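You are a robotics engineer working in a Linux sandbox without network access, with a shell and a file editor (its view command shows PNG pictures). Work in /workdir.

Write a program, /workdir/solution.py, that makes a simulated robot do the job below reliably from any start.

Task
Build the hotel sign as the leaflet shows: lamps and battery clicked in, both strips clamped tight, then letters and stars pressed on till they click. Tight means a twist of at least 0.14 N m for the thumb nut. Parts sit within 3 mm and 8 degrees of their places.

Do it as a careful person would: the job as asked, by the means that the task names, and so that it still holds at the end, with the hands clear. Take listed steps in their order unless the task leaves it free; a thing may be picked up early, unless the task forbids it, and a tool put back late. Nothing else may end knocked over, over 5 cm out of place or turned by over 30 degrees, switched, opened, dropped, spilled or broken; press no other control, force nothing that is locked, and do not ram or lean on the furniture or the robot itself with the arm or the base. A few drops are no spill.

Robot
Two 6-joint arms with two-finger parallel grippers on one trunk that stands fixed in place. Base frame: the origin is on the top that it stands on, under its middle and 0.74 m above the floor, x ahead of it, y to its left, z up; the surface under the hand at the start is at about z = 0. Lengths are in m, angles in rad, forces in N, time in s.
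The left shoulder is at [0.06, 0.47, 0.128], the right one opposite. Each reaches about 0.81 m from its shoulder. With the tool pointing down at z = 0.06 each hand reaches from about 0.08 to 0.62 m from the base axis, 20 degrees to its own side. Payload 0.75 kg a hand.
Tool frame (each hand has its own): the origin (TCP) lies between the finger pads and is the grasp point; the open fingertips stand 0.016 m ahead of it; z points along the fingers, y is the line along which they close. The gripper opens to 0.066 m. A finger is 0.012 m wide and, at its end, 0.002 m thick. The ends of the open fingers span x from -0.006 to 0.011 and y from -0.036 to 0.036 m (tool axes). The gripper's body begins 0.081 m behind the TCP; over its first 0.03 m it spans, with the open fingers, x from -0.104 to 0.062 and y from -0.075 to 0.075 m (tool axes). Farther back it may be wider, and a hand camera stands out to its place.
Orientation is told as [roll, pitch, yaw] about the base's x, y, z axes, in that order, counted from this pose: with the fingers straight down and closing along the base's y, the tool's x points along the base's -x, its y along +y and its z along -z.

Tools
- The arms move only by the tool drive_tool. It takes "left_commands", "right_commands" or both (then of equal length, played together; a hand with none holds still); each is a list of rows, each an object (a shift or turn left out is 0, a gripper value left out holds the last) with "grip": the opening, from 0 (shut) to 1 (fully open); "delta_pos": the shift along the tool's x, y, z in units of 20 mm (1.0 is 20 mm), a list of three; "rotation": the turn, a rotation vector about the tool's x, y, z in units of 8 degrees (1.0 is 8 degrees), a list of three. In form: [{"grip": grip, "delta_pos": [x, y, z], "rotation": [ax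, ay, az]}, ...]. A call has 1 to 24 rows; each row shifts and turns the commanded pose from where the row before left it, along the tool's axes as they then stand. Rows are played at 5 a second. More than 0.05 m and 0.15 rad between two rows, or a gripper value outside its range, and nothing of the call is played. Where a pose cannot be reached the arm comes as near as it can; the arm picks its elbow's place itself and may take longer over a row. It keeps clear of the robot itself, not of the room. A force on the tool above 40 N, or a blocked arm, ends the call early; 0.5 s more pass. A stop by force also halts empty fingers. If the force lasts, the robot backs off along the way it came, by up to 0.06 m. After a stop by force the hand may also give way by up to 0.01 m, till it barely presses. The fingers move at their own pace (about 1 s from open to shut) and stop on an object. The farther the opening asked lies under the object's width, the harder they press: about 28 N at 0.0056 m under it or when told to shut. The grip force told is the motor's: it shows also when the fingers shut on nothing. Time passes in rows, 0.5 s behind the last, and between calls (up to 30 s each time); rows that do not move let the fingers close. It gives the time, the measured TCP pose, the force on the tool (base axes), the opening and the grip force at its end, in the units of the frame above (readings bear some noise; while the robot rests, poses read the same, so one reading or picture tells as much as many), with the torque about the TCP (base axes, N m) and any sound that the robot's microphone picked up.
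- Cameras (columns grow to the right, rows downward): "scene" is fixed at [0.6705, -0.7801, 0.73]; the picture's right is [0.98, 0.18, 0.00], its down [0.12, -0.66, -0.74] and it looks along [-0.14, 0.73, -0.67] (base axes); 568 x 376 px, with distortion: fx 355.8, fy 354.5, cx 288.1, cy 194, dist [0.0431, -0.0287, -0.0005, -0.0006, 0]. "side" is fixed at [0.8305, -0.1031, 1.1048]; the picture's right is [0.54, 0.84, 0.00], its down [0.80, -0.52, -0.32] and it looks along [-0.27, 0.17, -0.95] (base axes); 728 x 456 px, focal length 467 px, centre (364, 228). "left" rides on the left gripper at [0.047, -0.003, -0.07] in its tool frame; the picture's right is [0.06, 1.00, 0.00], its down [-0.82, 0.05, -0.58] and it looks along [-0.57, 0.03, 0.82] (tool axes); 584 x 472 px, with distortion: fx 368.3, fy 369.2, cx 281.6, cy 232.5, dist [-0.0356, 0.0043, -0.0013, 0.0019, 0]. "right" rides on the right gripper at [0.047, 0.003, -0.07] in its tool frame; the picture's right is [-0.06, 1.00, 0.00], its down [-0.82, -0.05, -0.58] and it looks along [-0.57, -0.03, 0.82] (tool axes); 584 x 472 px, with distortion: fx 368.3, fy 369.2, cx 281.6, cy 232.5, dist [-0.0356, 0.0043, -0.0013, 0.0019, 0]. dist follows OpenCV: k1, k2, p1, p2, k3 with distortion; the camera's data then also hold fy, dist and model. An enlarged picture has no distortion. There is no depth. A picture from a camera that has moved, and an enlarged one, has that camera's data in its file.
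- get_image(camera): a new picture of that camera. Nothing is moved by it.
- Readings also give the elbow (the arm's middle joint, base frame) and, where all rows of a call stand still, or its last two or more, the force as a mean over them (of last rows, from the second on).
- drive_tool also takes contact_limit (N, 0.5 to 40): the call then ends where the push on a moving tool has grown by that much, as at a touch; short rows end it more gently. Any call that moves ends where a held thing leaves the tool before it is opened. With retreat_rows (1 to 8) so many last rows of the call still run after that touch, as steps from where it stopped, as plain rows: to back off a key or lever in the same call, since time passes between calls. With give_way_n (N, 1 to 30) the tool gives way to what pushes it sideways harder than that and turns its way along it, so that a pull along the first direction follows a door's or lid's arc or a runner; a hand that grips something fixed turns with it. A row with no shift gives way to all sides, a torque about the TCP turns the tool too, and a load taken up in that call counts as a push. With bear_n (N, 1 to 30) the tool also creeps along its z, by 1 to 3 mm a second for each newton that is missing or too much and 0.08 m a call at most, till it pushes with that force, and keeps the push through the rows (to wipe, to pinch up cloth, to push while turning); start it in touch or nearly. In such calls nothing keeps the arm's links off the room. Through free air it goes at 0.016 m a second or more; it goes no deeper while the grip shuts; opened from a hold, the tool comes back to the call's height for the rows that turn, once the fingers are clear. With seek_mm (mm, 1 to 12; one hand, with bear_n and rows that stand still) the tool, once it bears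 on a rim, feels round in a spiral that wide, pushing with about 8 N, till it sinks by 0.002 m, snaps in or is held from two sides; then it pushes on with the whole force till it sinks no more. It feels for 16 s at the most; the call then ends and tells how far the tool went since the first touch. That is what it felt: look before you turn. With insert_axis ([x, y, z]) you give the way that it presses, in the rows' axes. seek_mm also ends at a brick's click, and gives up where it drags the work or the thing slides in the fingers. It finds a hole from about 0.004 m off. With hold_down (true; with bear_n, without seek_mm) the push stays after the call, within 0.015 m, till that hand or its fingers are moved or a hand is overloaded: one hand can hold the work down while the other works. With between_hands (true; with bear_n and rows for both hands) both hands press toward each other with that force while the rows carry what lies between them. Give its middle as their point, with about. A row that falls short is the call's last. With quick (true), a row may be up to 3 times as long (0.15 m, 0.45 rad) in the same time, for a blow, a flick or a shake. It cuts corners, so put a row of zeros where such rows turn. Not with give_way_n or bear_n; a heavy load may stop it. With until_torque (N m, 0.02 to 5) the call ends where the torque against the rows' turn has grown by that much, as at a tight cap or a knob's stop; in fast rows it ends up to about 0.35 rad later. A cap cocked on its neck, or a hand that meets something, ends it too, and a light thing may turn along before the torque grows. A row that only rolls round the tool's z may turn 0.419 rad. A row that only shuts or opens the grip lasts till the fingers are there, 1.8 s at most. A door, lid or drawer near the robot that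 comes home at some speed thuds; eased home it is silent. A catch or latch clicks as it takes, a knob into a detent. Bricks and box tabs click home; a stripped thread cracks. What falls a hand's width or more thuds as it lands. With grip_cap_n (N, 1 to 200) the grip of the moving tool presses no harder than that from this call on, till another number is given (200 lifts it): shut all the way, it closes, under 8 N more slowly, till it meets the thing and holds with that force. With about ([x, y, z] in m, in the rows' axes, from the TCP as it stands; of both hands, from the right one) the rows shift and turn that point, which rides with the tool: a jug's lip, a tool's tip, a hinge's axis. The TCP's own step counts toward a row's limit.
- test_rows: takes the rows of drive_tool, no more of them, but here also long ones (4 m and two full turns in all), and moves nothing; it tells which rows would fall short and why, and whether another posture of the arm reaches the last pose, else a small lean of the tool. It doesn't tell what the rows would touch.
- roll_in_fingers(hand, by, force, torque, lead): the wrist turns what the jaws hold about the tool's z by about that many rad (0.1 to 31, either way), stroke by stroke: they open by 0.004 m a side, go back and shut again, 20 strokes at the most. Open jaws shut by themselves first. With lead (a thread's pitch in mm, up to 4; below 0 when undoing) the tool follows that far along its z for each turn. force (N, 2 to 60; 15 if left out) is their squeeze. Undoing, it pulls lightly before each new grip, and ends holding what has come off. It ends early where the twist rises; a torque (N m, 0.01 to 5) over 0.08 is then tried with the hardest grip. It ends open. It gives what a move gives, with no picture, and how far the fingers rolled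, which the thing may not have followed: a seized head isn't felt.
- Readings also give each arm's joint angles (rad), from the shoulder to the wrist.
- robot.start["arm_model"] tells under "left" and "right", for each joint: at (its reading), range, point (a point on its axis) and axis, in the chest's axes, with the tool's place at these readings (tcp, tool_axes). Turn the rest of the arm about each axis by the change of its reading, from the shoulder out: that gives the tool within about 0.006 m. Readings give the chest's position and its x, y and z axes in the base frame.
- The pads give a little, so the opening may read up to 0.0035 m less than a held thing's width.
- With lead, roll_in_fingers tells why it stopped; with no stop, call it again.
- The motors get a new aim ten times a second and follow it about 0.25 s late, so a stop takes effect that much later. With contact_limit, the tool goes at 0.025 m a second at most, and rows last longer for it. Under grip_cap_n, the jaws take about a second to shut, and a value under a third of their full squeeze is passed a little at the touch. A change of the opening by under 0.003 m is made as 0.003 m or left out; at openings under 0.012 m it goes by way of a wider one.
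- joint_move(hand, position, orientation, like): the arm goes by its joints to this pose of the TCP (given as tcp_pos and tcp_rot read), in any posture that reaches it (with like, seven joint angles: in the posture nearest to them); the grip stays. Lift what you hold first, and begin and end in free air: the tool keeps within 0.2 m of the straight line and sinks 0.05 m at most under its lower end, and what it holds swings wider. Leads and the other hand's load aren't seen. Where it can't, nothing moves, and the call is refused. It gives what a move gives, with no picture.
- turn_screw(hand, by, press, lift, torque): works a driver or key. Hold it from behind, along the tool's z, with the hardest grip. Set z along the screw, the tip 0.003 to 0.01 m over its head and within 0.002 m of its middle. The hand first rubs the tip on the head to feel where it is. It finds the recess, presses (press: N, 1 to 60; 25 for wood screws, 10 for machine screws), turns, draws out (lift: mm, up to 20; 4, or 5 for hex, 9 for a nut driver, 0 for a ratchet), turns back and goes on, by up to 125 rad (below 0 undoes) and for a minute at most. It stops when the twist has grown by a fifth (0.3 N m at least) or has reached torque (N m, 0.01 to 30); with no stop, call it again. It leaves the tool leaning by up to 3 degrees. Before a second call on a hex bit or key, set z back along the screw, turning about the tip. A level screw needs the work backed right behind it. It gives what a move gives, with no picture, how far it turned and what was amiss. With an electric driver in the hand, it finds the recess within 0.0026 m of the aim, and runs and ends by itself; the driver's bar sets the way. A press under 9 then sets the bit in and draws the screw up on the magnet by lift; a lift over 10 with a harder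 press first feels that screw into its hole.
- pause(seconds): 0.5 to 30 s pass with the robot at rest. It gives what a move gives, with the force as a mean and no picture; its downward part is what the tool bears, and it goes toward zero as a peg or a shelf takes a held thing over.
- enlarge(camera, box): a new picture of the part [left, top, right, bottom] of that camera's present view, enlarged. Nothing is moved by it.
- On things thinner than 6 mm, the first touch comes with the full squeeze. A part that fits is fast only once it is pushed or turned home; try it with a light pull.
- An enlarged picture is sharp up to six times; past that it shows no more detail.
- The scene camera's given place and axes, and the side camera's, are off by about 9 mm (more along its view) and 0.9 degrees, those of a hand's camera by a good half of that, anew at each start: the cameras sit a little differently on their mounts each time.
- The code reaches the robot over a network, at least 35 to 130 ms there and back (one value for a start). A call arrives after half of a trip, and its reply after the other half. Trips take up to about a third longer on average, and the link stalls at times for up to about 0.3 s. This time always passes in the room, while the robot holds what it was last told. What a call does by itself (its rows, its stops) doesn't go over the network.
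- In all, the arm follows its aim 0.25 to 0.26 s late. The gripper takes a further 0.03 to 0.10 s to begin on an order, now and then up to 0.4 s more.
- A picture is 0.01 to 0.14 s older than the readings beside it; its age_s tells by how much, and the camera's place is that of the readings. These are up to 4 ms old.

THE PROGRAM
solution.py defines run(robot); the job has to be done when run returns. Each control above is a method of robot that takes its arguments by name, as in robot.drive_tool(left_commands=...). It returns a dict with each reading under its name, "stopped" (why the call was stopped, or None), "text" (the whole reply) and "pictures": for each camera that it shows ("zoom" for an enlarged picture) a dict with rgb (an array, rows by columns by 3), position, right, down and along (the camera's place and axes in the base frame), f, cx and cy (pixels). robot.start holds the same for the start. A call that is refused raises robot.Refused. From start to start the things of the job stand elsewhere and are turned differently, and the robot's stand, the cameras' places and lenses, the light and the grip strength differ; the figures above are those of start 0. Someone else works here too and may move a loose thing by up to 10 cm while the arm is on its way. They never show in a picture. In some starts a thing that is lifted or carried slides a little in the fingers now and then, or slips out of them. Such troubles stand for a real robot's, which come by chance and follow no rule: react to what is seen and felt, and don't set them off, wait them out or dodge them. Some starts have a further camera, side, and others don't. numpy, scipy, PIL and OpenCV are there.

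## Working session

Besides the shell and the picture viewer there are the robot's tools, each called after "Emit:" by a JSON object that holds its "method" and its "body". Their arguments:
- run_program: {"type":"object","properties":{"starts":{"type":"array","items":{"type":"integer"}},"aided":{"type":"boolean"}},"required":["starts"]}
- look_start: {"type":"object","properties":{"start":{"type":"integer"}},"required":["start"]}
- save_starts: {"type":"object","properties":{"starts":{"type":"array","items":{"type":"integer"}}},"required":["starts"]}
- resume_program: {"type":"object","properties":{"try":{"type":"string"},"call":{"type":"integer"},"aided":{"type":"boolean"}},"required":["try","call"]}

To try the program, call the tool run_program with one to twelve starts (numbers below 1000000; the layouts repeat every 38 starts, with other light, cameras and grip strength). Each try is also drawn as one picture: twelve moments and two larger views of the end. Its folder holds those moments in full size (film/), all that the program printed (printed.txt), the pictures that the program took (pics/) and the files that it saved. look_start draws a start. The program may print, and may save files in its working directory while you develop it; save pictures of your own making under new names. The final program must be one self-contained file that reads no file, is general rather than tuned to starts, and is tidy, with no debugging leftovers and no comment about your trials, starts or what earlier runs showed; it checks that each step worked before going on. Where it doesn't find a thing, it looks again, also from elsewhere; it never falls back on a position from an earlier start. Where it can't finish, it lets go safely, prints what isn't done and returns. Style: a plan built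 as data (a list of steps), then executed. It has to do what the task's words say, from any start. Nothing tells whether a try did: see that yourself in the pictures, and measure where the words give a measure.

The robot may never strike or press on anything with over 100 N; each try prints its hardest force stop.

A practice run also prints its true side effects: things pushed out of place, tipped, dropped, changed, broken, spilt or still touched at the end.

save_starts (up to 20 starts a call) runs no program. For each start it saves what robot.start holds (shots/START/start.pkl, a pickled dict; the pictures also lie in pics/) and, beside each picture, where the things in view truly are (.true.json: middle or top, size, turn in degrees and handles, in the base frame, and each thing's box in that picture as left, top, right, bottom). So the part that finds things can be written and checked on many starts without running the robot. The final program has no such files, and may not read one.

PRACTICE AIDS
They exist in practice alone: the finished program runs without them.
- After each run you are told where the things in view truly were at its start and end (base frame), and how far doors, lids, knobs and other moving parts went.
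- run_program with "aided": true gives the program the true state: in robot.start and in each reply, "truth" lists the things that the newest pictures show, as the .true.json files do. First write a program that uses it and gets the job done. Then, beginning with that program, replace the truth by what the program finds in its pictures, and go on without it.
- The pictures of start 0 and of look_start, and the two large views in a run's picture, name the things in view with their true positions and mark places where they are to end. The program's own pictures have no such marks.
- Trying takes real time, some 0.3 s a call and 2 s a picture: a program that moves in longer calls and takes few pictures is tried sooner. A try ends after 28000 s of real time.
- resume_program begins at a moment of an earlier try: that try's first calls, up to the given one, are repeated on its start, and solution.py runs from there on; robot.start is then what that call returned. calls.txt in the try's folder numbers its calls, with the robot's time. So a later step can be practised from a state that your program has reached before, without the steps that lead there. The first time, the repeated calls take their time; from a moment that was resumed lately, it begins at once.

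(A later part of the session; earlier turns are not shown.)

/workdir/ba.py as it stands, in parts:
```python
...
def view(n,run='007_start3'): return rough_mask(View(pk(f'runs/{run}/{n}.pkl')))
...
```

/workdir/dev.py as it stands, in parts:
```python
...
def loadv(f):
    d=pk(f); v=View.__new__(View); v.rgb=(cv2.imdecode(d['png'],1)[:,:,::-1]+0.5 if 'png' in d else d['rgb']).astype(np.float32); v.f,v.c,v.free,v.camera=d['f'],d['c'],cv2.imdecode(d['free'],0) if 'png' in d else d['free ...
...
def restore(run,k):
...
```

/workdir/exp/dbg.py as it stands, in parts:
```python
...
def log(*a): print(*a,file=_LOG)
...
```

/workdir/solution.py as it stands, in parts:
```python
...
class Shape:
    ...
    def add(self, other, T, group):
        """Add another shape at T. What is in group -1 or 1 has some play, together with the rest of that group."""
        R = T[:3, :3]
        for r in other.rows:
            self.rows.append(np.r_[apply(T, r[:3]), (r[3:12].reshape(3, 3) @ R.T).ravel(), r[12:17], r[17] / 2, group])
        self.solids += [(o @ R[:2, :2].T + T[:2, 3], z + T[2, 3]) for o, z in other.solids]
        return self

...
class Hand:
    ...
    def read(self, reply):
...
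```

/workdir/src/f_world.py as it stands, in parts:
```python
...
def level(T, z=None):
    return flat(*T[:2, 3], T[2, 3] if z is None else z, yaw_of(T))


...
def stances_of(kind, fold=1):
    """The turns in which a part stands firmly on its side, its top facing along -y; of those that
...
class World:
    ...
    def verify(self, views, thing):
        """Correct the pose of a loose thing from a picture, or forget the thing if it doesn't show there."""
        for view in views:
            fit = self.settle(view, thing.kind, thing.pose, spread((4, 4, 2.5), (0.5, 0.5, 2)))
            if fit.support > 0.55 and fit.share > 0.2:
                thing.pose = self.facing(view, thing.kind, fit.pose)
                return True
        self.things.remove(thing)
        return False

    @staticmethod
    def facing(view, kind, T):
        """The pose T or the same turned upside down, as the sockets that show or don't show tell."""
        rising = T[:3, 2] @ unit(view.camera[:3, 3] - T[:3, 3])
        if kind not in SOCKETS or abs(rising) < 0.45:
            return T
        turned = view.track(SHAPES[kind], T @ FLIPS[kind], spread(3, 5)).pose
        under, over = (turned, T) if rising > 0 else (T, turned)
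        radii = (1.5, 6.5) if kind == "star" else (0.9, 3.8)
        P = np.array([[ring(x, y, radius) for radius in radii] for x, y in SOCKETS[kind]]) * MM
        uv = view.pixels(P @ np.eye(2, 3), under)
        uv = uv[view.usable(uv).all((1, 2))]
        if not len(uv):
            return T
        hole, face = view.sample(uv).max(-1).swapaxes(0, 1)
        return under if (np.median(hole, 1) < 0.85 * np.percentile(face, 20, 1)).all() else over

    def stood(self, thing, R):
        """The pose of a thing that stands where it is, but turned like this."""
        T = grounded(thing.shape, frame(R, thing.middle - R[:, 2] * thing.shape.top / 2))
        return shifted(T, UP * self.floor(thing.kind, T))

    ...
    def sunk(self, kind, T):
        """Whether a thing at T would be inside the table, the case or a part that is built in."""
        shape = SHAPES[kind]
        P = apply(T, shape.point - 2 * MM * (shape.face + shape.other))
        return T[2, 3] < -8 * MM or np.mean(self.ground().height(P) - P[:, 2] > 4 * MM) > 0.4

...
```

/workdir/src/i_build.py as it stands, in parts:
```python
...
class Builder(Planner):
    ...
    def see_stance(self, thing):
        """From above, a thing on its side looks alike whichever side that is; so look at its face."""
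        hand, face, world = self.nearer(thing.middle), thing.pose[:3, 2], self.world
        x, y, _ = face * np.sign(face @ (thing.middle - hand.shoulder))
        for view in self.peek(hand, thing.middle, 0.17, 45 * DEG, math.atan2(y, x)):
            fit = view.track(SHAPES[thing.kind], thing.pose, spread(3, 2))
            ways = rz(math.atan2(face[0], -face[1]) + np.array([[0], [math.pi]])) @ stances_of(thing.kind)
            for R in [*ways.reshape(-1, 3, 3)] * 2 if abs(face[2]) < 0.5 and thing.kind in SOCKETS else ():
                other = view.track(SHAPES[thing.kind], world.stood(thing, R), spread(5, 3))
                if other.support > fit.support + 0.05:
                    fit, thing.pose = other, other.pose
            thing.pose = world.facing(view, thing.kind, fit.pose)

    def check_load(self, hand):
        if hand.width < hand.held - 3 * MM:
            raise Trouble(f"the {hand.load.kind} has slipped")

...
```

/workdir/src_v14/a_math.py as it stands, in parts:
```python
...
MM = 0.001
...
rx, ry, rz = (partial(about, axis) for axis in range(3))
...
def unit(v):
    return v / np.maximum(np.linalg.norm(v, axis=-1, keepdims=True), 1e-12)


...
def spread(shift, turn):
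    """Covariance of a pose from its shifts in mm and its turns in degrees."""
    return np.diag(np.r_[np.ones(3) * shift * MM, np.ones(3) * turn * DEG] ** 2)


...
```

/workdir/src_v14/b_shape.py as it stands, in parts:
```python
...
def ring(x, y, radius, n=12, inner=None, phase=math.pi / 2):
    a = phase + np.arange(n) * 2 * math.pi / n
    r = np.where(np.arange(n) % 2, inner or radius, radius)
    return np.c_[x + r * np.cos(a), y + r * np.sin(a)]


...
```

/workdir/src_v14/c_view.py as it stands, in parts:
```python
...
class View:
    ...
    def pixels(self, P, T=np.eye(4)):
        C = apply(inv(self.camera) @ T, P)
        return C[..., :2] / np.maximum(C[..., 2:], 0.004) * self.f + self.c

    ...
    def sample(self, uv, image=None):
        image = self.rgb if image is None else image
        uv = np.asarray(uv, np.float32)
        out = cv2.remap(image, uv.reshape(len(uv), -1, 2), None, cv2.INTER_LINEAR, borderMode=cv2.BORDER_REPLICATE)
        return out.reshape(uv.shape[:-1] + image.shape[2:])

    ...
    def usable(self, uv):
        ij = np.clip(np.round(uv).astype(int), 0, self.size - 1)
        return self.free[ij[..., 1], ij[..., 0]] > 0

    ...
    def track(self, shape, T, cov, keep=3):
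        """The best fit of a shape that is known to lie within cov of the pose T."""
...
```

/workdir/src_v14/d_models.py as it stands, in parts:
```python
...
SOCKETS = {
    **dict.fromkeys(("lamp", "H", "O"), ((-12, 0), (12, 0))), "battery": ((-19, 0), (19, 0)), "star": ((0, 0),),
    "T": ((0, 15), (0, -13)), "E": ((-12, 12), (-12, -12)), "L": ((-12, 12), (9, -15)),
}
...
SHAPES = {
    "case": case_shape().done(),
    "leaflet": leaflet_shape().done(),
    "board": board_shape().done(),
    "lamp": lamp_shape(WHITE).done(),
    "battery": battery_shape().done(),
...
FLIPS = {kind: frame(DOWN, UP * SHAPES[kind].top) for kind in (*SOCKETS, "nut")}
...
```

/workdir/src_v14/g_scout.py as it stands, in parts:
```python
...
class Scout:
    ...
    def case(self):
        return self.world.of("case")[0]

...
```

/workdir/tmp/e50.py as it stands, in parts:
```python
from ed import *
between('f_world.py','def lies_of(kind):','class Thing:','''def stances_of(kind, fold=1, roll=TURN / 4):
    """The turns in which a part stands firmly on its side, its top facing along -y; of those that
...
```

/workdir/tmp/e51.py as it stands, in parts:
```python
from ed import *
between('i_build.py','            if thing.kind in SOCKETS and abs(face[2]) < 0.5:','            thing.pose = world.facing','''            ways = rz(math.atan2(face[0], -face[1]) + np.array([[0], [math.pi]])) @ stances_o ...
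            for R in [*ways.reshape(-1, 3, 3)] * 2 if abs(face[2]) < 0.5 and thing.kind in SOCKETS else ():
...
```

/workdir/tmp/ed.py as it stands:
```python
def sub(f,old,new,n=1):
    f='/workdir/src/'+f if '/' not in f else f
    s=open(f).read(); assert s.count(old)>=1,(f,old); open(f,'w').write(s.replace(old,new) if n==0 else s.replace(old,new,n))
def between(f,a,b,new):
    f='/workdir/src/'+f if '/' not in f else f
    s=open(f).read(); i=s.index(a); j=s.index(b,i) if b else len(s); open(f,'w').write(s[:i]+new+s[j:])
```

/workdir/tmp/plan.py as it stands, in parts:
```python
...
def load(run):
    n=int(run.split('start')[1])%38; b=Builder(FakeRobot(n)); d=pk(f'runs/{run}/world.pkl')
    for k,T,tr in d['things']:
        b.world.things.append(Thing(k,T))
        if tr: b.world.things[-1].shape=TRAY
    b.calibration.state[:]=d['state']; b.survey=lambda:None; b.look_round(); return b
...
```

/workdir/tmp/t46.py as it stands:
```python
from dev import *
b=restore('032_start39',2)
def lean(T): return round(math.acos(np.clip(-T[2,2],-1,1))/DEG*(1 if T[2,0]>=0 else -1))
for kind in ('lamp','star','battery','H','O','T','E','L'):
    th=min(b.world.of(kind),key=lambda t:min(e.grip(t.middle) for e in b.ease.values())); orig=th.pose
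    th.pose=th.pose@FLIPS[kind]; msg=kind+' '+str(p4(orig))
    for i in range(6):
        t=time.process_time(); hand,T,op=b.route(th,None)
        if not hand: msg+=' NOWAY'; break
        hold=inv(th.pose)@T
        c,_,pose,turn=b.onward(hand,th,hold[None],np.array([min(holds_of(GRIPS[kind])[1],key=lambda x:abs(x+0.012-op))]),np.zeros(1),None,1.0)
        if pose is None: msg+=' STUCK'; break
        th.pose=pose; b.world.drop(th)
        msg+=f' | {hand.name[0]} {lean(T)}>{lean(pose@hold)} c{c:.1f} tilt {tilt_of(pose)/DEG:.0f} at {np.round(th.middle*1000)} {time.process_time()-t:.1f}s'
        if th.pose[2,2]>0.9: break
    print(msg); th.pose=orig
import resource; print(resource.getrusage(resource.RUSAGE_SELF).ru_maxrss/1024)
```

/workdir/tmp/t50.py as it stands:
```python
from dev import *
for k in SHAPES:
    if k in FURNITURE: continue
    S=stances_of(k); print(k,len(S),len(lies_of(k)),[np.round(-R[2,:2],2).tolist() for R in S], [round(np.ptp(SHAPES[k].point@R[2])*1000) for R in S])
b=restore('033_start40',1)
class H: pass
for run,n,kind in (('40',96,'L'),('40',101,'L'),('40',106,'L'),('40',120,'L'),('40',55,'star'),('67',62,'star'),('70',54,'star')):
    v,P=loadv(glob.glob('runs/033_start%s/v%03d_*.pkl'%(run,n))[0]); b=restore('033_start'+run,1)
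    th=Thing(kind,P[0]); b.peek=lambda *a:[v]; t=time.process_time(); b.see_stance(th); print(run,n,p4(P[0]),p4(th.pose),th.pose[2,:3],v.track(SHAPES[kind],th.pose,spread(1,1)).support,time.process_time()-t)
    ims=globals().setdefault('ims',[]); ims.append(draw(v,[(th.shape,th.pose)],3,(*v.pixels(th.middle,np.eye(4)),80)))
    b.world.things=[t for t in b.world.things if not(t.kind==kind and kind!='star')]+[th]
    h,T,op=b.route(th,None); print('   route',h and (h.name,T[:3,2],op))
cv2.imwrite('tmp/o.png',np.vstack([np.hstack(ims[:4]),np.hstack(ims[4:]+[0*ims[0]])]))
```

```bash
cd /workdir && export PYTHONPATH=$PYTHONPATH:.:tmp && cat > tmp/e52.py <<'E'
from ed import *
between('i_build.py','            ways = rz(math.atan2(face[0]','    def check_load','''            ways = rz(math.atan2(face[0], -face[1]) + np.array([[0], [math.pi]])) @ stances_of(thing.kind)
            for R in ways.reshape(-1, 3, 3) if abs(face[2]) < 0.5 and thing.kind in SOCKETS else ():
                other = view.track(SHAPES[thing.kind], world.stood(thing, R), spread(5, 3))
                fit = other if other.support > fit.support + 0.05 else fit
            thing.pose = world.facing(view, thing.kind, fit)

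''')
sub('f_world.py','self.facing(view, thing.kind, fit.pose)','self.facing(view, thing.kind, fit)')
between('f_world.py','    def facing(view','    def stood','''    def facing(view, kind, fit):
        """The pose of a fit or the same turned upside down, as the sockets that show or don't show tell."""
        T = fit.pose
        rising = T[:3, 2] @ unit(view.camera[:3, 3] - T[:3, 3])
        if kind not in SOCKETS or abs(rising) < 0.45:
            return T
        turned = view.track(SHAPES[kind], T @ FLIPS[kind], spread(3, 5))
        under, over = (turned, fit) if rising > 0 else (fit, turned)
        radii = (1.5, 6.5) if kind == "star" else (0.9, 3.8)
        P = np.array([[ring(x, y, radius) for radius in radii] for x, y in SOCKETS[kind]]) * MM
        uv = view.pixels(P @ np.eye(2, 3), under.pose)
        uv = uv[view.usable(uv).all((1, 2))]
        if not len(uv):
            return T
        hole, face = view.sample(uv).max(-1).swapaxes(0, 1)
        darkness = np.median(hole, 1) / np.maximum(np.percentile(face, 20, 1), 1)
        likely = under.support > over.support + 0.1 and darkness.min() < 0.85
        return (under if darkness.max() < (0.96 if likely else 0.85) else over).pose

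''')
E
python3 tmp/e52.py && python3 tmp/t50.py | tail -14; cat > tmp/t52.py <<'E'
from dev import *
# sunk: built-in E taken for an L, and false rejections among things that were really picked
b=restore('032_start39',21)
v,P=loadv(glob.glob('runs/032_start39/v399_*.pkl')[0]); print([k for k,_ in b.world.built]); 
vv,PP=loadv(glob.glob('runs/032_start39/v397_*.pkl')[0]); b.case.pose=level(PP[0],0); print('L in E sunk',b.world.sunk('L',P[0]))
n=bad=flip=0
for run in sorted(glob.glob('runs/032_start*'))+sorted(glob.glob('runs/031_start*')):
    kind=None; step=None; b=None
    for l in open(run+'/log.txt'):
        if l.startswith('STEP'): step=int(l.split()[1]); b=None
        if l.startswith('  route'): kind=l.split('route ')[1].split(' [')[0]
        if l.startswith('  thing'):
            v,P=loadv(glob.glob(f'{run}/{l.split()[-1]}_*.pkl')[0])
            if b is None:
                st=pickle.load(open(f'{run}/step{step:02d}.pkl','rb')) if False else None
                E_=Ease; globals()['Ease']=lambda *a:None; b=restore(run[5:],step); globals()['Ease']=E_
            n+=1
            if b.world.sunk(kind,P[0]): bad+=1; print('SUNK',run,l.strip()[:90],kind)
            if kind in SOCKETS:
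                f=v.fit(SHAPES[kind],P[0],spread(0.3,0.3),(2,)); T=b.world.facing(v,kind,f)
                if T[:3,2]@P[0][:3,2]<0: flip+=1; print('FLIP',run,l.strip()[:120],kind,l.split()[-1])
print(n,bad,flip)
E
timeout 560 python3 tmp/t52.py
```

```text
40 96 [295.  420.6  12.5 156.2  99.8] [279.1 412.7   9.1  11.7  89.7] [-0.78 -0.62  0.01] 0.9029994949179875 0.6319656299999998
   route ('left', array([-0.7 ,  0.36, -0.61]), np.float64(0.025))
40 101 [ 283.8  425.5   17.4 -139.8   99.2] [279.1 412.7   9.3  10.8  89.6] [-0.78 -0.63  0.01] 0.8582499921011686 0.7440904499999998
   route ('left', array([-0.69,  0.37, -0.62]), np.float64(0.025))
40 106 [ 284.2  427.6    8.5 -123.2   88.2] [279.5 411.6   9.2  11.3  89.3] [-0.78 -0.63  0.01] 0.954085425743969 0.90952798
   route ('left', array([-0.7 ,  0.36, -0.62]), np.float64(0.025))
40 120 [271.5 435.6   4.  132.8  87.9] [279.1 412.3   9.7  10.9  89.5] [-0.78 -0.63  0.01] 0.9498720424657424 0.8522029000000018
   route ('left', array([-0.69,  0.36, -0.62]), np.float64(0.025))
40 55 [315.4 414.8  17.4  46.4  91. ] [ 314.7  416.3   16.1 -171.3   90.1] [-0.6 -0.8 -0. ] 0.7728644083461581 1.0310736479999996
   route ('left', array([ 0.06,  0.62, -0.78]), np.float64(0.047))
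67 62 [309.1 234.7  17.8 178.6  88.7] [310.5 234.3  15.6 164.5  90.4] [ 0.96  0.27 -0.01] 0.8002900140324193 0.9888794199999964
   route ('left', array([-0.74,  0.23, -0.64]), np.float64(0.047))
70 54 [460.6 306.7  19.4  11.6  96. ] [460.2 307.6  20.5  11.3  96.9] [-0.23  0.96 -0.12] 0.4378905776643337 1.0686279680000013
   route ('left', array([-0.18,  0.55, -0.82]), np.float64(0.047))
Still running in the background as job /tmp/bash_jobs.1000/05340619b666 (pid 21609).
```

```bash
cd /workdir && export PYTHONPATH=$PYTHONPATH:.:tmp && cat /tmp/bash_jobs.1000/05340619b666/stdout | tail -5; sed -i "s/^for run in .*/for run in sys.argv[1:]:/" tmp/t52.py; (timeout 400 python3 -u tmp/t52.py runs/032_start{38,39,40} > tmp/a.txt 2>&1 &  timeout 400 python3 -u tmp/t52.py runs/032_start{67,70,73} > tmp/b.txt 2>&1; wait); cat tmp/a.txt tmp/b.txt
```

```text
   route ('left', array([ 0.06,  0.62, -0.78]), np.float64(0.047))
67 62 [309.1 234.7  17.8 178.6  88.7] [310.5 234.3  15.6 164.5  90.4] [ 0.96  0.27 -0.01] 0.8002900140324193 0.9888794199999964
   route ('left', array([-0.74,  0.23, -0.64]), np.float64(0.047))
70 54 [460.6 306.7  19.4  11.6  96. ] [460.2 307.6  20.5  11.3  96.9] [-0.23  0.96 -0.12] 0.4378905776643337 1.0686279680000013
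   route ('left', array([-0.18,  0.55, -0.82]), np.float64(0.047))
['lamp', 'lamp', 'lamp', 'lamp', 'battery', 'letter strip', 'star strip', 'bar', 'bar', 'nut', 'nut', 'H', 'O', 'T', 'E']
L in E sunk True
FLIP runs/032_start39 thing 0.66 [361.4 199.2  22.1 -85.6  92.3] change [ 0.8 -1.4  0.7  0.1 -0.4  0.3] v327 L v327
FLIP runs/032_start39 thing 0.59 [361.2 199.1  21.7 -85.5  91.8] change [ 0.1 -0.4  0.3 -0.4  0.1  0. ] v328 L v328
FLIP runs/032_start39 thing 0.73 [315.9 290.6  11.6  -1.   10.7] change [ 1.2 -3.1 11.6 -6.4 -8.6 -1.1] v330 L v330
FLIP runs/032_start39 thing 0.63 [314.4 291.3   6.4  -1.5   0.9] change [-2.2  1.2 -4.8  6.5  7.9 -0.5] v331 L v331
FLIP runs/032_start39 thing 0.73 [315.7 292.   11.1  -0.9   9.4] change [ 1.3  0.8  4.6 -1.  -8.5  0.6] v332 L v332
FLIP runs/032_start39 thing 0.71 [315.8 291.3   6.1  -1.2   8.7] change [-0.7 -0.7 -5.   0.8  0.6 -0.4] v333 L v333
SUNK runs/032_start39 thing 0.70 [366.7 -63.   28.  -82.4   0.4] change [ 0.6 -0.1  0.1 -0.3 -0.2 -0.2] v400 L
SUNK runs/032_start39 thing 0.66 [366.8 -63.5  27.  -82.3   0.1] change [ 0.5 -0.  -1.1 -0.2  0.3  0.1] v401 L
190 2 6
['lamp', 'lamp', 'lamp', 'lamp', 'battery', 'letter strip', 'star strip', 'bar', 'bar', 'nut', 'nut', 'H', 'O', 'T', 'E']
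L in E sunk True
157 0 0
```

```bash
cd /workdir && export PYTHONPATH=$PYTHONPATH:.:tmp && cat src/[a-m]_*.py > solution.py && python3 -m py_compile solution.py && awk 'length>120{print FILENAME": "FNR": "length}' src/*.py; python3 - <<'E'
import ast,re
s=open('/workdir/solution.py').read(); t=ast.parse(s)
names=set()
for n in ast.walk(t):
    if isinstance(n,(ast.FunctionDef,ast.ClassDef)): names.add(n.name)
for n in t.body:
    if isinstance(n,ast.Assign):
        for x in ast.walk(n.targets[0]):
            if isinstance(x,ast.Name): names.add(x.id)
print([n for n in names if len(re.findall(r'\b'+n+r'\b',s))<2])
# unused locals
for f in ast.walk(t):
    if isinstance(f,ast.FunctionDef):
        st={x.id for x in ast.walk(f) if isinstance(x,ast.Name) and isinstance(x.ctx,ast.Store)}; ld={x.id for x in ast.walk(f) if isinstance(x,ast.Name) and isinstance(x.ctx,ast.Load)}
        u=st-ld-{'_'}
        if u: print(f.name,u)
print(re.findall(r'open\(|pickle|truth|start \d|print\(.*',s))
E
sed -i 's/b.world.drop(th)/b.world.drop(th)/' tmp/t46.py; (python3 tmp/plan.py 032_start39 > tmp/a.txt 2>&1 & python3 tmp/t46.py > tmp/b.txt 2>&1; wait); cat tmp/a.txt tmp/b.txt
```

```text
[]
['print(f"{step.title}: {error}")', 'print("Not done:", "; ".join(s.title for s in plan[k:-1]))', 'print("The sign is built.")']
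032_start39 load 5 
  BRING [541, -56, 26] -r w21 x-132 l0 n9-> [454, -41, 0] -l w21 x-132 l0 n8-> [492, 3, -26] -r w21 x132 l-28 n15-> [388, -19, -75] (5s)
    lamp l0=0.0; lamp l8=0.5; lamp l-12> r22=0.4; lamp l8=0.1; 
  BRING [388, -19, -75] (1s)
    battery r16=0.5; letterS r-1=0.0; starS r-16=0.7; bar r15>c l0=0.0; bar r11=0.0; nut r37=1.3; spin l29/0.0; nut r28=0.6; spin r29/0.0; 
  BRING [388, -19, -75] (1s)
    H l-1=0.0; O l28> l0=0.1; T l-15=1.2; E l32> l15=0.5; L l-8>c r15=0.2; star l8=0.0; star l15=0.3; star l16=1.0; 
  cpu 27 MB 245
lamp [414.8 390.2   5.6  27.1   0.2] | l 43>-47 c18.2 tilt 90 at [325. 336.  21.] 2.3s | l -44>46 c3.3 tilt 0 at [438. 355.  12.] 0.3s
star [449.4 227.6   5.7  62.2   0.2] | l 43>-50 c19.7 tilt 90 at [315. 324.  15.] 3.2s | l -50>43 c3.2 tilt 0 at [450. 218.  11.] 0.2s
battery [ 612.3 -226.2    6.7   62.7    0.7] | r -43>47 c17.3 tilt 90 at [ 340. -413.   28.] 1.7s | r -47>43 c3.2 tilt 0 at [ 300. -420.    8.] 0.3s
H [543.7 352.5   5.5  89.5   0.6] | l -33>47 c18.3 tilt 100 at [315. 199.  20.] 2.6s | l 35>-55 c4.9 tilt 0 at [563. 343.  12.] 0.2s
O [652.2 241.3   5.  105.8   0.1] | l -43>47 c17.3 tilt 90 at [307. 294.  20.] 2.0s | l -47>43 c3.2 tilt 0 at [300. 293.   7.] 0.3s
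T [658.1 324.4   5.6  -3.8   0.4] | l -15>-15 c22.9 tilt 180 at [312. 305.   7.] 1.7s | l 33>-57 c19.0 tilt 90 at [319. 269.  20.] 1.6s | l -47>43 c3.2 tilt 0 at [312. 268.   7.] 0.3s
E [632.6 153.    6.2  75.7  10.6] | l -41>47 c17.3 tilt 90 at [319. 269.  20.] 2.0s | l -44>46 c3.3 tilt 0 at [475. 368.  12.] 0.3s
L [561.  219.    5.4  72.6   0.3] | l -55>35 c17.0 tilt 90 at [319. 294.  20.] 1.3s | l -47>43 c3.2 tilt 0 at [312. 205.   7.] 0.2s
160.9765625
```

```bash
cd /workdir && cp -r src src_v15 && md5sum solution.py
```

```text
16da770a01a76d7029d56790913489ef  solution.py
```

Emit:
{"method": "run_program", "body": {"starts": [41,43,45,57,68,77,84,88]}}

```text
start 41: the program ran to its end; ended at 1352 s after 1020 calls; force stops 0; side effects: none; picture: runs/034_start41/film.png
truly, at the start (base frame, m): light box case middle [0.424, -0.127, 0.024], turned -106.0 degrees; letter strip middle [0.48, -0.443, 0.022], turned 180.0 degrees; star strip middle [0.48, -0.525, 0.022], turned 180.0 degrees; clamp bar middle [0.41, -0.379, 0.02], turned 90.0 degrees; clamp bar middle [0.41, -0.327, 0.02], turned 90.0 degrees; lamp module middle [0.448, 0.153, 0.013], turned -6.0 degrees; lamp module middle [0.324, 0.314, 0.01], turned -88.0 degrees; lamp module middle [0.429, 0.33, 0.01], turned -172.0 degrees; lamp module middle [0.352, 0.264, 0.013], turned -165.0 degrees; battery pack middle [0.535, -0.355, 0.014], turned 90.0 degrees; thumb nut middle [0.582, -0.386, 0.013], turned 121.0 degrees; thumb nut middle [0.6, -0.328, 0.013], turned 90.0 degrees; h-shaped letter middle [0.517, 0.195, 0.013], turned 90.0 degrees; o-shaped letter middle [0.588, 0.136, 0.013], turned -97.0 degrees; t-shaped letter middle [0.586, 0.302, 0.013], turned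 69.0 degrees; e-shaped letter middle [0.348, 0.139, 0.013], turned 125.0 degrees
truly, at the end (base frame, m): light box case middle [0.368, -0.081, 0.024], turned -84.0 degrees; letter strip middle [0.334, -0.085, 0.028], turned -84.0 degrees; star strip middle [0.403, -0.078, 0.028], turned -84.0 degrees; clamp bar middle [0.355, 0.049, 0.031], turned 96.0 degrees; clamp bar middle [0.381, -0.212, 0.031], turned -85.0 degrees; lamp module middle [0.4, -0.048, 0.013], turned -84.0 degrees; lamp module middle [0.326, -0.009, 0.013], turned 95.0 degrees; lamp module middle [0.34, -0.16, 0.013], turned -84.0 degrees; lamp module middle [0.333, -0.085, 0.013], turned -84.0 degrees; battery pack middle [0.409, -0.14, 0.014], turned -84.0 degrees; thumb nut middle [0.355, 0.049, 0.042], turned -99.0 degrees; thumb nut middle [0.381, -0.212, 0.042], turned -22.0 degrees; h-shaped letter middle [0.325, 0.007, 0.034], turned 96.0 degrees; o-shaped letter middle [0.329, -0.039, 0.034], turned -84.0 degrees; t-shaped letter middle [0.334, -0.085, 0.034], turned -85.0 degrees; e-shaped letter middle [0.338, -0.13, 0.034], turned -84.0 degrees
press on the H: the H isn't where it was
The sign is built.

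start 43: the program ran to its end; ended at 1370 s after 1029 calls; force stops 0; side effects: none; picture: runs/034_start43/film.png
truly, at the start (base frame, m): light box case middle [0.527, 0.02, 0.024], turned 21.0 degrees; letter strip middle [0.53, -0.343, 0.022], turned 180.0 degrees; star strip middle [0.53, -0.425, 0.022], turned 180.0 degrees; clamp bar middle [0.46, -0.279, 0.02], turned 90.0 degrees; clamp bar middle [0.46, -0.227, 0.02], turned 90.0 degrees; lamp module middle [0.378, 0.213, 0.012], turned -24.0 degrees; lamp module middle [0.342, 0.416, 0.007], turned 164.0 degrees; lamp module middle [0.431, 0.362, 0.013], turned -45.0 degrees; lamp module middle [0.464, 0.425, 0.011], turned 31.0 degrees; battery pack middle [0.574, -0.273, 0.014], turned 147.0 degrees; thumb nut middle [0.65, -0.28, 0.013], turned 90.0 degrees; thumb nut middle [0.65, -0.228, 0.013], turned 90.0 degrees; h-shaped letter middle [0.58, 0.308, 0.013], turned 106.0 degrees; o-shaped letter middle [0.672, 0.19, 0.013], turned -74.0 degrees; t-shaped letter middle [0.666, 0.376, 0.013], turned -146.0 degrees; e-shaped letter middle [0.483, 0.279, 0.013], turned 51.0 degrees
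truly, at the end (base frame, m): light box case middle [0.417, -0.003, 0.024], turned 95.0 degrees; letter strip middle [0.451, 0.0, 0.028], turned 95.0 degrees; star strip middle [0.382, -0.006, 0.028], turned 95.0 degrees; clamp bar middle [0.428, -0.134, 0.031], turned 95.0 degrees; clamp bar middle [0.406, 0.127, 0.031], turned 95.0 degrees; lamp module middle [0.385, -0.036, 0.013], turned 95.0 degrees; lamp module middle [0.445, 0.076, 0.013], turned -85.0 degrees; lamp module middle [0.459, -0.076, 0.013], turned 95.0 degrees; lamp module middle [0.452, 0.0, 0.013], turned -85.0 degrees; battery pack middle [0.377, 0.055, 0.014], turned 95.0 degrees; thumb nut middle [0.429, -0.134, 0.042], turned 154.0 degrees; thumb nut middle [0.405, 0.127, 0.042], turned 116.0 degrees; h-shaped letter middle [0.46, -0.092, 0.034], turned -84.0 degrees; o-shaped letter middle [0.455, -0.046, 0.034], turned -86.0 degrees; t-shaped letter middle [0.451, 0.0, 0.034], turned 95.0 degrees; e-shaped letter middle [0.447, 0.046, 0.034], turned 95.0 degrees
click in a lamp: the lamp has slipped
click in the battery: the battery has slipped
The sign is built.

start 45: the program ran to its end; ended at 1474 s after 1069 calls; force stops 2, the hardest at 45 N; side effects: none; picture: runs/034_start45/film.png
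truly, at the start (base frame, m): light box case middle [0.555, -0.073, 0.024], turned -177.0 degrees; letter strip middle [0.53, -0.343, 0.022], turned 180.0 degrees; star strip middle [0.53, -0.425, 0.022], turned 180.0 degrees; clamp bar middle [0.429, -0.287, 0.019], turned -88.0 degrees; clamp bar middle [0.46, -0.227, 0.02], turned 90.0 degrees; lamp module middle [0.422, 0.251, 0.013], turned 0.0 degrees; lamp module middle [0.371, 0.337, 0.01], turned -69.0 degrees; lamp module middle [0.488, 0.346, 0.013], turned -169.0 degrees; lamp module middle [0.425, 0.311, 0.013], turned 124.0 degrees; battery pack middle [0.561, -0.238, 0.014], turned 176.0 degrees; thumb nut middle [0.62, -0.27, 0.013], turned 84.0 degrees; thumb nut middle [0.666, -0.288, 0.013], turned -105.0 degrees; h-shaped letter middle [0.574, 0.308, 0.013], turned 110.0 degrees; o-shaped letter middle [0.665, 0.204, 0.013], turned 50.0 degrees; t-shaped letter middle [0.618, 0.367, 0.013], turned 178.0 degrees; e-shaped letter middle [0.677, 0.401, 0.013], turned 154.0 degrees
truly, at the end (base frame, m): light box case middle [0.417, -0.021, 0.024], turned 99.0 degrees; letter strip middle [0.451, -0.015, 0.028], turned 99.0 degrees; star strip middle [0.382, -0.026, 0.028], turned 99.0 degrees; clamp bar middle [0.397, 0.109, 0.031], turned -81.0 degrees; clamp bar middle [0.438, -0.15, 0.031], turned -81.0 degrees; lamp module middle [0.452, -0.015, 0.013], turned 99.0 degrees; lamp module middle [0.464, -0.09, 0.013], turned 99.0 degrees; lamp module middle [0.387, -0.056, 0.013], turned -81.0 degrees; lamp module middle [0.44, 0.06, 0.013], turned 99.0 degrees; battery pack middle [0.373, 0.035, 0.014], turned -81.0 degrees; thumb nut middle [0.437, -0.15, 0.042], turned 160.0 degrees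; thumb nut middle [0.397, 0.109, 0.042], turned -30.0 degrees; h-shaped letter middle [0.465, -0.106, 0.034], turned -81.0 degrees; o-shaped letter middle [0.458, -0.06, 0.034], turned -81.0 degrees; t-shaped letter middle [0.451, -0.015, 0.034], turned 99.0 degrees; e-shaped letter middle [0.444, 0.031, 0.034], turned 99.0 degrees
The sign is built.

start 57: the program ran to its end; ended at 1272 s after 988 calls; force stops 0; side effects: none; picture: runs/034_start57/film.png
truly, at the start (base frame, m): light box case middle [0.551, -0.044, 0.024], turned 97.0 degrees; letter strip middle [0.53, -0.343, 0.022], turned 180.0 degrees; star strip middle [0.53, -0.425, 0.022], turned 180.0 degrees; clamp bar middle [0.46, -0.279, 0.02], turned 90.0 degrees; clamp bar middle [0.46, -0.227, 0.02], turned 90.0 degrees; lamp module middle [0.382, 0.19, 0.013], turned 48.0 degrees; lamp module middle [0.403, 0.365, 0.013], turned 35.0 degrees; lamp module middle [0.381, 0.412, 0.013], turned 11.0 degrees; lamp module middle [0.354, 0.294, 0.007], turned -132.0 degrees; battery pack middle [0.566, -0.28, 0.014], turned 157.0 degrees; thumb nut middle [0.675, -0.287, 0.013], turned -153.0 degrees; thumb nut middle [0.666, -0.235, 0.013], turned -20.0 degrees; h-shaped letter middle [0.567, 0.295, 0.013], turned 90.0 degrees; o-shaped letter middle [0.681, 0.169, 0.012], turned 63.0 degrees; t-shaped letter middle [0.604, 0.385, 0.013], turned -173.0 degrees; e-shaped letter middle [0.687, 0.286, 0.012], turned 161.0 degrees
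truly, at the end (base frame, m): light box case middle [0.381, -0.001, 0.024], turned 98.0 degrees; letter strip middle [0.416, 0.004, 0.028], turned 98.0 degrees; star strip middle [0.347, -0.006, 0.028], turned 98.0 degrees; clamp bar middle [0.398, -0.131, 0.031], turned 98.0 degrees; clamp bar middle [0.364, 0.129, 0.031], turned 98.0 degrees; lamp module middle [0.405, 0.079, 0.013], turned 98.0 degrees; lamp module middle [0.425, -0.071, 0.013], turned 97.0 degrees; lamp module middle [0.416, 0.004, 0.013], turned 98.0 degrees; lamp module middle [0.35, -0.035, 0.013], turned -83.0 degrees; battery pack middle [0.338, 0.056, 0.014], turned 97.0 degrees; thumb nut middle [0.398, -0.13, 0.042], turned -158.0 degrees; thumb nut middle [0.364, 0.129, 0.042], turned -140.0 degrees; h-shaped letter middle [0.428, -0.087, 0.034], turned -82.0 degrees; o-shaped letter middle [0.422, -0.041, 0.034], turned 98.0 degrees; t-shaped letter middle [0.416, 0.004, 0.034], turned 97.0 degrees; e-shaped letter middle [0.41, 0.05, 0.034], turned 98.0 degrees
The sign is built.

start 68: the program ran to its end; ended at 1784 s after 1435 calls; force stops 0; side effects: none; picture: runs/034_start68/film.png
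truly, at the start (base frame, m): light box case middle [0.568, -0.132, 0.024], turned 76.0 degrees; letter strip middle [0.555, -0.449, 0.022], turned 178.0 degrees; star strip middle [0.551, -0.531, 0.022], turned 178.0 degrees; clamp bar middle [0.487, -0.382, 0.02], turned 88.0 degrees; clamp bar middle [0.489, -0.33, 0.02], turned 88.0 degrees; lamp module middle [0.407, 0.084, 0.013], turned 23.0 degrees; lamp module middle [0.503, 0.201, 0.013], turned 5.0 degrees; lamp module middle [0.341, 0.315, 0.007], turned -111.0 degrees; lamp module middle [0.477, 0.246, 0.013], turned -159.0 degrees; battery pack middle [0.613, -0.363, 0.014], turned 88.0 degrees; thumb nut middle [0.573, -0.341, 0.013], turned 171.0 degrees; thumb nut middle [0.679, -0.339, 0.013], turned 88.0 degrees; h-shaped letter middle [0.567, 0.195, 0.013], turned 90.0 degrees; o-shaped letter middle [0.655, 0.065, 0.012], turned -148.0 degrees; t-shaped letter middle [0.629, 0.297, 0.013], turned 60.0 degrees; e-shaped letter middle [0.554, 0.085, 0.013], turned 169.0 degrees
truly, at the end (base frame, m): light box case middle [0.512, -0.228, 0.024], turned 174.0 degrees; letter strip middle [0.516, -0.193, 0.028], turned 174.0 degrees; star strip middle [0.508, -0.264, 0.028], turned 174.0 degrees; clamp bar middle [0.382, -0.216, 0.031], turned 174.0 degrees; clamp bar middle [0.642, -0.241, 0.031], turned 175.0 degrees; lamp module middle [0.538, -0.266, 0.013], turned -6.0 degrees; lamp module middle [0.44, -0.186, 0.013], turned 174.0 degrees; lamp module middle [0.591, -0.201, 0.013], turned -5.0 degrees; lamp module middle [0.515, -0.194, 0.013], turned -6.0 degrees; battery pack middle [0.447, -0.257, 0.014], turned 175.0 degrees; thumb nut middle [0.642, -0.241, 0.042], turned -115.0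 degrees; thumb nut middle [0.382, -0.215, 0.042], turned -162.0 degrees; h-shaped letter middle [0.607, -0.202, 0.034], turned -6.0 degrees; o-shaped letter middle [0.561, -0.198, 0.034], turned 174.0 degrees; t-shaped letter middle [0.516, -0.193, 0.034], turned 174.0 degrees; e-shaped letter middle [0.47, -0.188, 0.034], turned 175.0 degrees
set the case within reach: the case can't be made out
tighten that nut: no hand can turn the nut where it is
tighten that nut: no hand can turn the nut where it is
press on the star: the star can't be made out in the fingers
The sign is built.

start 77: the program ran to its end; ended at 1388 s after 1028 calls; force stops 0; side effects: none; picture: runs/034_start77/film.png
truly, at the start (base frame, m): light box case middle [0.543, -0.051, 0.024], turned 26.0 degrees; letter strip middle [0.543, -0.338, 0.022], turned -179.0 degrees; star strip middle [0.544, -0.42, 0.022], turned -179.0 degrees; clamp bar middle [0.472, -0.275, 0.02], turned 91.0 degrees; clamp bar middle [0.472, -0.223, 0.02], turned 91.0 degrees; lamp module middle [0.395, 0.164, 0.011], turned -146.0 degrees; lamp module middle [0.456, 0.3, 0.013], turned -113.0 degrees; lamp module middle [0.414, 0.395, 0.013], turned -152.0 degrees; lamp module middle [0.351, 0.42, 0.007], turned -120.0 degrees; battery pack middle [0.618, -0.23, 0.014], turned 63.0 degrees; thumb nut middle [0.556, -0.224, 0.013], turned -98.0 degrees; thumb nut middle [0.679, -0.23, 0.013], turned 123.0 degrees; h-shaped letter middle [0.544, 0.359, 0.013], turned 91.0 degrees; o-shaped letter middle [0.652, 0.249, 0.013], turned 106.0 degrees; t-shaped letter middle [0.657, 0.332, 0.013], turned -4.0 degrees; e-shaped letter middle [0.633, 0.16, 0.011], turned 76.0 degrees
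truly, at the end (base frame, m): light box case middle [0.389, -0.016, 0.024], turned -79.0 degrees; letter strip middle [0.354, -0.022, 0.028], turned -79.0 degrees; star strip middle [0.423, -0.01, 0.028], turned -79.0 degrees; clamp bar middle [0.365, 0.113, 0.031], turned -80.0 degrees; clamp bar middle [0.413, -0.145, 0.031], turned -79.0 degrees; lamp module middle [0.34, 0.052, 0.013], turned -79.0 degrees; lamp module middle [0.368, -0.097, 0.013], turned -79.0 degrees; lamp module middle [0.354, -0.022, 0.013], turned -79.0 degrees; lamp module middle [0.417, 0.02, 0.013], turned -79.0 degrees; battery pack middle [0.434, -0.07, 0.014], turned 101.0 degrees; thumb nut middle [0.365, 0.113, 0.042], turned -27.0 degrees; thumb nut middle [0.413, -0.145, 0.042], turned 169.0 degrees; h-shaped letter middle [0.337, 0.068, 0.034], turned 101.0 degrees; o-shaped letter middle [0.345, 0.023, 0.034], turned -79.0 degrees; t-shaped letter middle [0.354, -0.022, 0.034], turned -79.0 degrees; e-shaped letter middle [0.362, -0.067, 0.034], turned -80.0 degrees
The sign is built.

start 84: the program ran to its end; ended at 1425 s after 1006 calls; force stops 1, the hardest at 40 N; side effects: none; picture: runs/034_start84/film.png
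truly, at the start (base frame, m): light box case middle [0.533, -0.023, 0.024], turned -106.0 degrees; letter strip middle [0.53, -0.343, 0.022], turned 180.0 degrees; star strip middle [0.53, -0.425, 0.022], turned 180.0 degrees; clamp bar middle [0.46, -0.279, 0.02], turned 90.0 degrees; clamp bar middle [0.46, -0.227, 0.02], turned 90.0 degrees; lamp module middle [0.489, 0.155, 0.009], turned 0.0 degrees; lamp module middle [0.365, 0.42, 0.01], turned -148.0 degrees; lamp module middle [0.451, 0.381, 0.013], turned 119.0 degrees; lamp module middle [0.389, 0.364, 0.013], turned 132.0 degrees; battery pack middle [0.562, -0.252, 0.014], turned 120.0 degrees; thumb nut middle [0.65, -0.28, 0.013], turned 90.0 degrees; thumb nut middle [0.613, -0.29, 0.013], turned 11.0 degrees; h-shaped letter middle [0.63, 0.293, 0.013], turned -35.0 degrees; o-shaped letter middle [0.598, 0.167, 0.013], turned -173.0 degrees; t-shaped letter middle [0.624, 0.354, 0.013], turned -76.0 degrees; e-shaped letter middle [0.52, 0.248, 0.013], turned -171.0 degrees
truly, at the end (base frame, m): light box case middle [0.447, 0.004, 0.024], turned -102.0 degrees; letter strip middle [0.412, 0.011, 0.028], turned -102.0 degrees; star strip middle [0.481, -0.004, 0.028], turned -102.0 degrees; clamp bar middle [0.476, 0.131, 0.031], turned 78.0 degrees; clamp bar middle [0.419, -0.124, 0.031], turned -102.0 degrees; lamp module middle [0.488, 0.026, 0.013], turned 78.0 degrees; lamp module middle [0.397, -0.063, 0.013], turned 78.0 degrees; lamp module middle [0.413, 0.012, 0.013], turned 78.0 degrees; lamp module middle [0.429, 0.086, 0.013], turned -102.0 degrees; battery pack middle [0.468, -0.064, 0.014], turned 78.0 degrees; thumb nut middle [0.419, -0.124, 0.042], turned -43.0 degrees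; thumb nut middle [0.475, 0.132, 0.042], turned -172.0 degrees; h-shaped letter middle [0.432, 0.101, 0.034], turned -103.0 degrees; o-shaped letter middle [0.422, 0.056, 0.034], turned -102.0 degrees; t-shaped letter middle [0.412, 0.011, 0.034], turned -102.0 degrees; e-shaped letter middle [0.403, -0.034, 0.034], turned -102.0 degrees
The sign is built.

start 88: the program ran to its end; ended at 1378 s after 1047 calls; force stops 0; side effects: none; picture: runs/034_start88/film.png
truly, at the start (base frame, m): light box case middle [0.588, -0.076, 0.024], turned 98.0 degrees; letter strip middle [0.53, -0.393, 0.022], turned 180.0 degrees; star strip middle [0.53, -0.475, 0.022], turned 180.0 degrees; clamp bar middle [0.46, -0.329, 0.02], turned 90.0 degrees; clamp bar middle [0.46, -0.277, 0.02], turned 90.0 degrees; lamp module middle [0.439, 0.133, 0.013], turned 68.0 degrees; lamp module middle [0.45, 0.328, 0.013], turned 32.0 degrees; lamp module middle [0.343, 0.372, 0.007], turned -60.0 degrees; lamp module middle [0.514, 0.375, 0.011], turned -66.0 degrees; battery pack middle [0.585, -0.305, 0.014], turned 90.0 degrees; thumb nut middle [0.671, -0.318, 0.013], turned -134.0 degrees; thumb nut middle [0.65, -0.278, 0.013], turned 90.0 degrees; h-shaped letter middle [0.572, 0.241, 0.013], turned 89.0 degrees; o-shaped letter middle [0.646, 0.16, 0.013], turned 89.0 degrees; t-shaped letter middle [0.631, 0.321, 0.013], turned 160.0 degrees; e-shaped letter middle [0.583, 0.113, 0.013], turned 152.0 degrees
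truly, at the end (base frame, m): light box case middle [0.386, -0.038, 0.024], turned 96.0 degrees; letter strip middle [0.421, -0.034, 0.028], turned 96.0 degrees; star strip middle [0.352, -0.041, 0.028], turned 96.0 degrees; clamp bar middle [0.371, 0.092, 0.031], turned -83.0 degrees; clamp bar middle [0.401, -0.167, 0.031], turned 96.0 degrees; lamp module middle [0.354, -0.071, 0.013], turned 96.0 degrees; lamp module middle [0.42, -0.034, 0.013], turned 96.0 degrees; lamp module middle [0.412, 0.042, 0.013], turned -83.0 degrees; lamp module middle [0.429, -0.109, 0.013], turned 96.0 degrees; battery pack middle [0.344, 0.02, 0.014], turned 96.0 degrees; thumb nut middle [0.401, -0.168, 0.042], turned -85.0 degrees; thumb nut middle [0.371, 0.092, 0.042], turned 87.0 degrees; h-shaped letter middle [0.431, -0.125, 0.034], turned -84.0 degrees; o-shaped letter middle [0.426, -0.08, 0.034], turned 96.0 degrees; t-shaped letter middle [0.421, -0.034, 0.034], turned 96.0 degrees; e-shaped letter middle [0.416, 0.012, 0.034], turned 96.0 degrees
put on a thumb nut: the nut isn't where it was
press on the star: the place of the star is no longer within reach
The sign is built.
```

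```bash
cd /workdir && ls runs/034_start68 && ls runs/034_start68/film | tail -5 && ls runs/034_start68/pics | wc -l && cat tmp/snaps.py tmp/tight.py && sed -n 100,104p runs/034_start68/calls.txt | cut -c1-600
```

```text
calls.txt
film
film.png
pics
printed.txt
solution.py
07_821s.png
08_1011s.png
09_1251s.png
10_1461s.png
11_1784s.png
926
import sys,re,glob
from collections import defaultdict
rows=defaultdict(list)
for d in sys.argv[1:]:
    kind=None; peak=0; thumbs=0; out=[]
    for l in open(d+'/log.txt'):
        m=re.match(r'STEP \d+ (?:press on the|click in a|click in the) (\w+)',l)
        if m: kind=m[1]; peak=0; stops=0; done=False; continue
        if l.startswith('STEP'): kind=None
        if kind and ' bear ' in l and not done:
            F=re.search(r'F \[([^\]]*)\]',l)[1].split(); w=float(re.search(r' w (\S+)',l)[1])
            fz=float(F[2]); 
            if 'stopped' in l: stops+=1
            if 'snap' in l:
                out.append('%s:%s%d%s'%(kind[:2],'t' if w<2 else '',max(fz,peak),'!'*stops)); done=True
            peak=fz
        if kind and 'KEPT' in l and not done: out.append(kind[:2]+':NOSNAP')
    print(d[5:],' '.join(out))
import re,sys,numpy as np
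def vec(s): return np.array([float(x) for x in s.split()])
for run in sys.argv[1:]:
    L=open(run+'/log.txt').read().split('\n'); on=False; rows=[]; h=[]
    for l in L+['STEP']:
        if l.startswith('STEP'):
            if rows:
                free=[r for r in rows if r[0]>3000 and r[3]<25 and not r[4]]
                k=max(i for i,r in enumerate(rows) if r[4]) if any(r[4] for r in rows) else len(rows)-3
                print(run[5:],'n',len(free),'free lag',[int(r[1]) for r in free],'Mz',[r[2] for r in free],'| end',' '.join('(%d %d %.2f)'%r[:3] for r in rows[k:]),'h',h[-1])
            on='tighten' in l; rows=[]; h=[]
        if on and ' roll ' in l:
            rows.append((vec(re.search(r'dq \[(.*?)\]',l)[1])[5],vec(re.search(r'lag \[(.*?)\]',l)[1])[5],float(re.search(r'Mz (\S+)',l)[1]),float(re.search(r' w (\S+)',l)[1]),'torque grew' in l))
        if on and 'nut height' in l: h.append(l.split()[2])
100 126.7 s drive_tool
101 128.1 s joint_move
102 130.1 s drive_tool
103 130.2 s get_image
104 133.5 s joint_move
```

View /workdir/runs/034_start68/film.png

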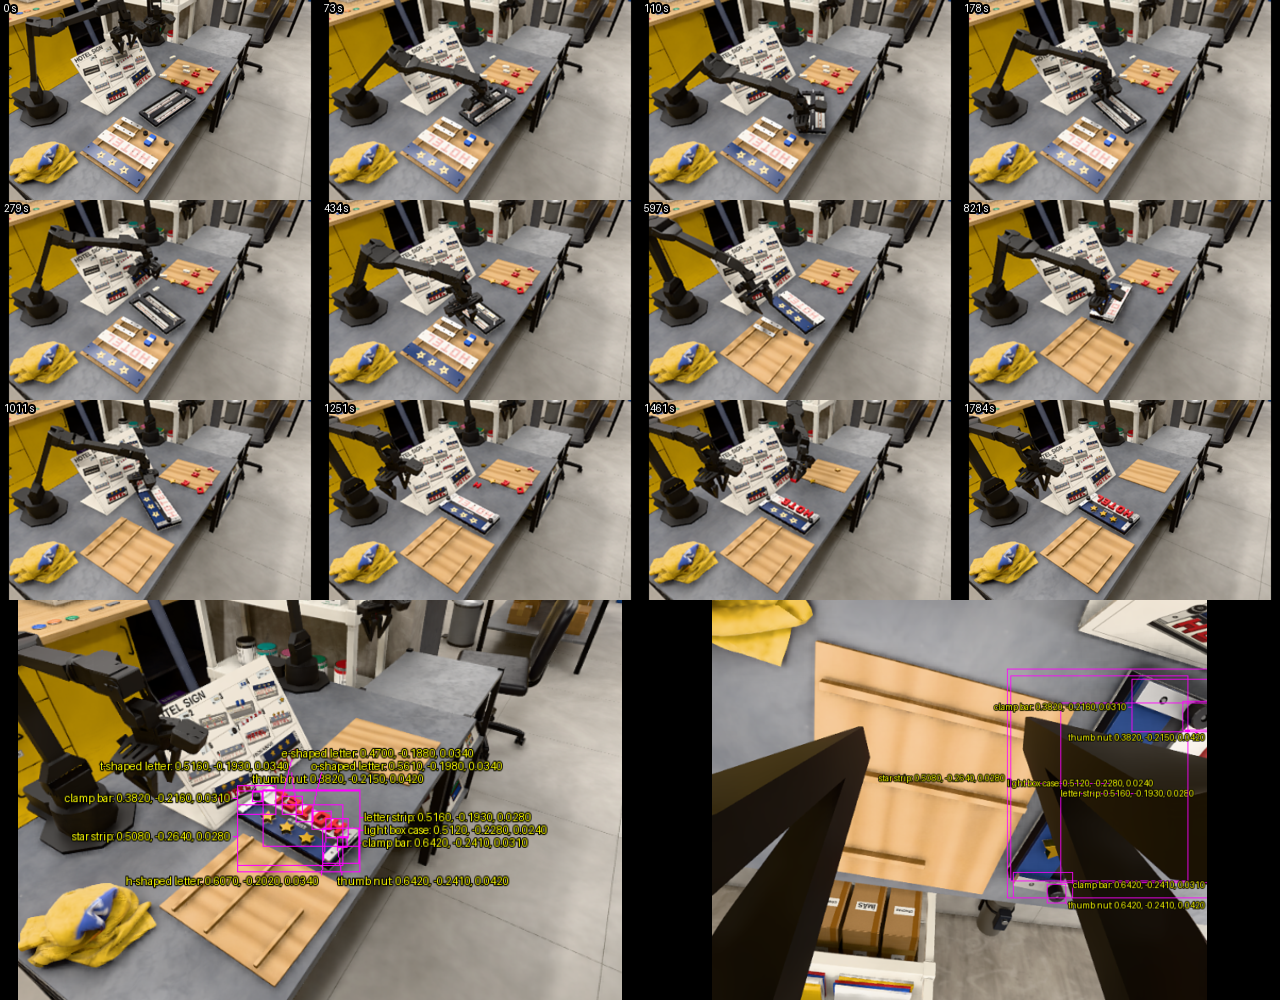

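```bash
cd /workdir && export PYTHONPATH=$PYTHONPATH:.:tmp && ls runs/034_start68/pics | tail -6; cat runs/034_start68/pics/$(ls runs/034_start68/pics | grep json | tail -1); cat > tmp/ends.py <<'E'
import cv2,glob,sys,numpy as np
ims=[]
for d in sys.argv[1:]:
    fs=sorted(glob.glob(d+'/pics/*.png'),key=lambda f:int(f.split('/')[-1].split('_')[0]))
    a=cv2.imread(fs[-1]); f=cv2.imread(sorted(glob.glob(d+'/film/*.png'))[-1])
    r=((f[...,2].astype(int)-f[...,1])>90)&(f[...,1]<80); r[:f.shape[0]//3]=0
    n,l,st,c=cv2.connectedComponentsWithStats(cv2.dilate(r.astype(np.uint8),np.ones((7,7)))); k=1+st[1:,4].argmax(); x,y=c[k].astype(int)
    f=cv2.copyMakeBorder(f,80,80,80,80,0)[y+20:y+140,x:x+160]; f=cv2.resize(f,(480,360),interpolation=cv2.INTER_CUBIC)
    im=np.hstack([f,cv2.resize(a,(445,360))]); cv2.putText(im,d[5:],(5,20),0,0.7,(0,255,255),2); ims.append(im)
ims+=[0*ims[0]]*(len(ims)%2)
cv2.imwrite('tmp/o.png',np.vstack([np.hstack(ims[i:i+2]) for i in range(0,len(ims),2)]))
E
python3 tmp/ends.py runs/034_start*
```

```text
992_right.json
992_right.png
994_right.json
994_right.png
999_right.json
999_right.png
{"position": [0.4061, -0.221, 0.2253], "right": [0.112, 0.9937, -0.0121], "down": [0.8766, -0.0931, 0.4721], "along": [0.468, -0.0634, -0.8815], "f": 368.3, "cx": 281.6, "cy": 232.5, "fy": 369.2, "dist": [-0.0356, 0.0043, -0.0013, 0.0019, 0], "model": "radial", "age_s": 0.083}
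```

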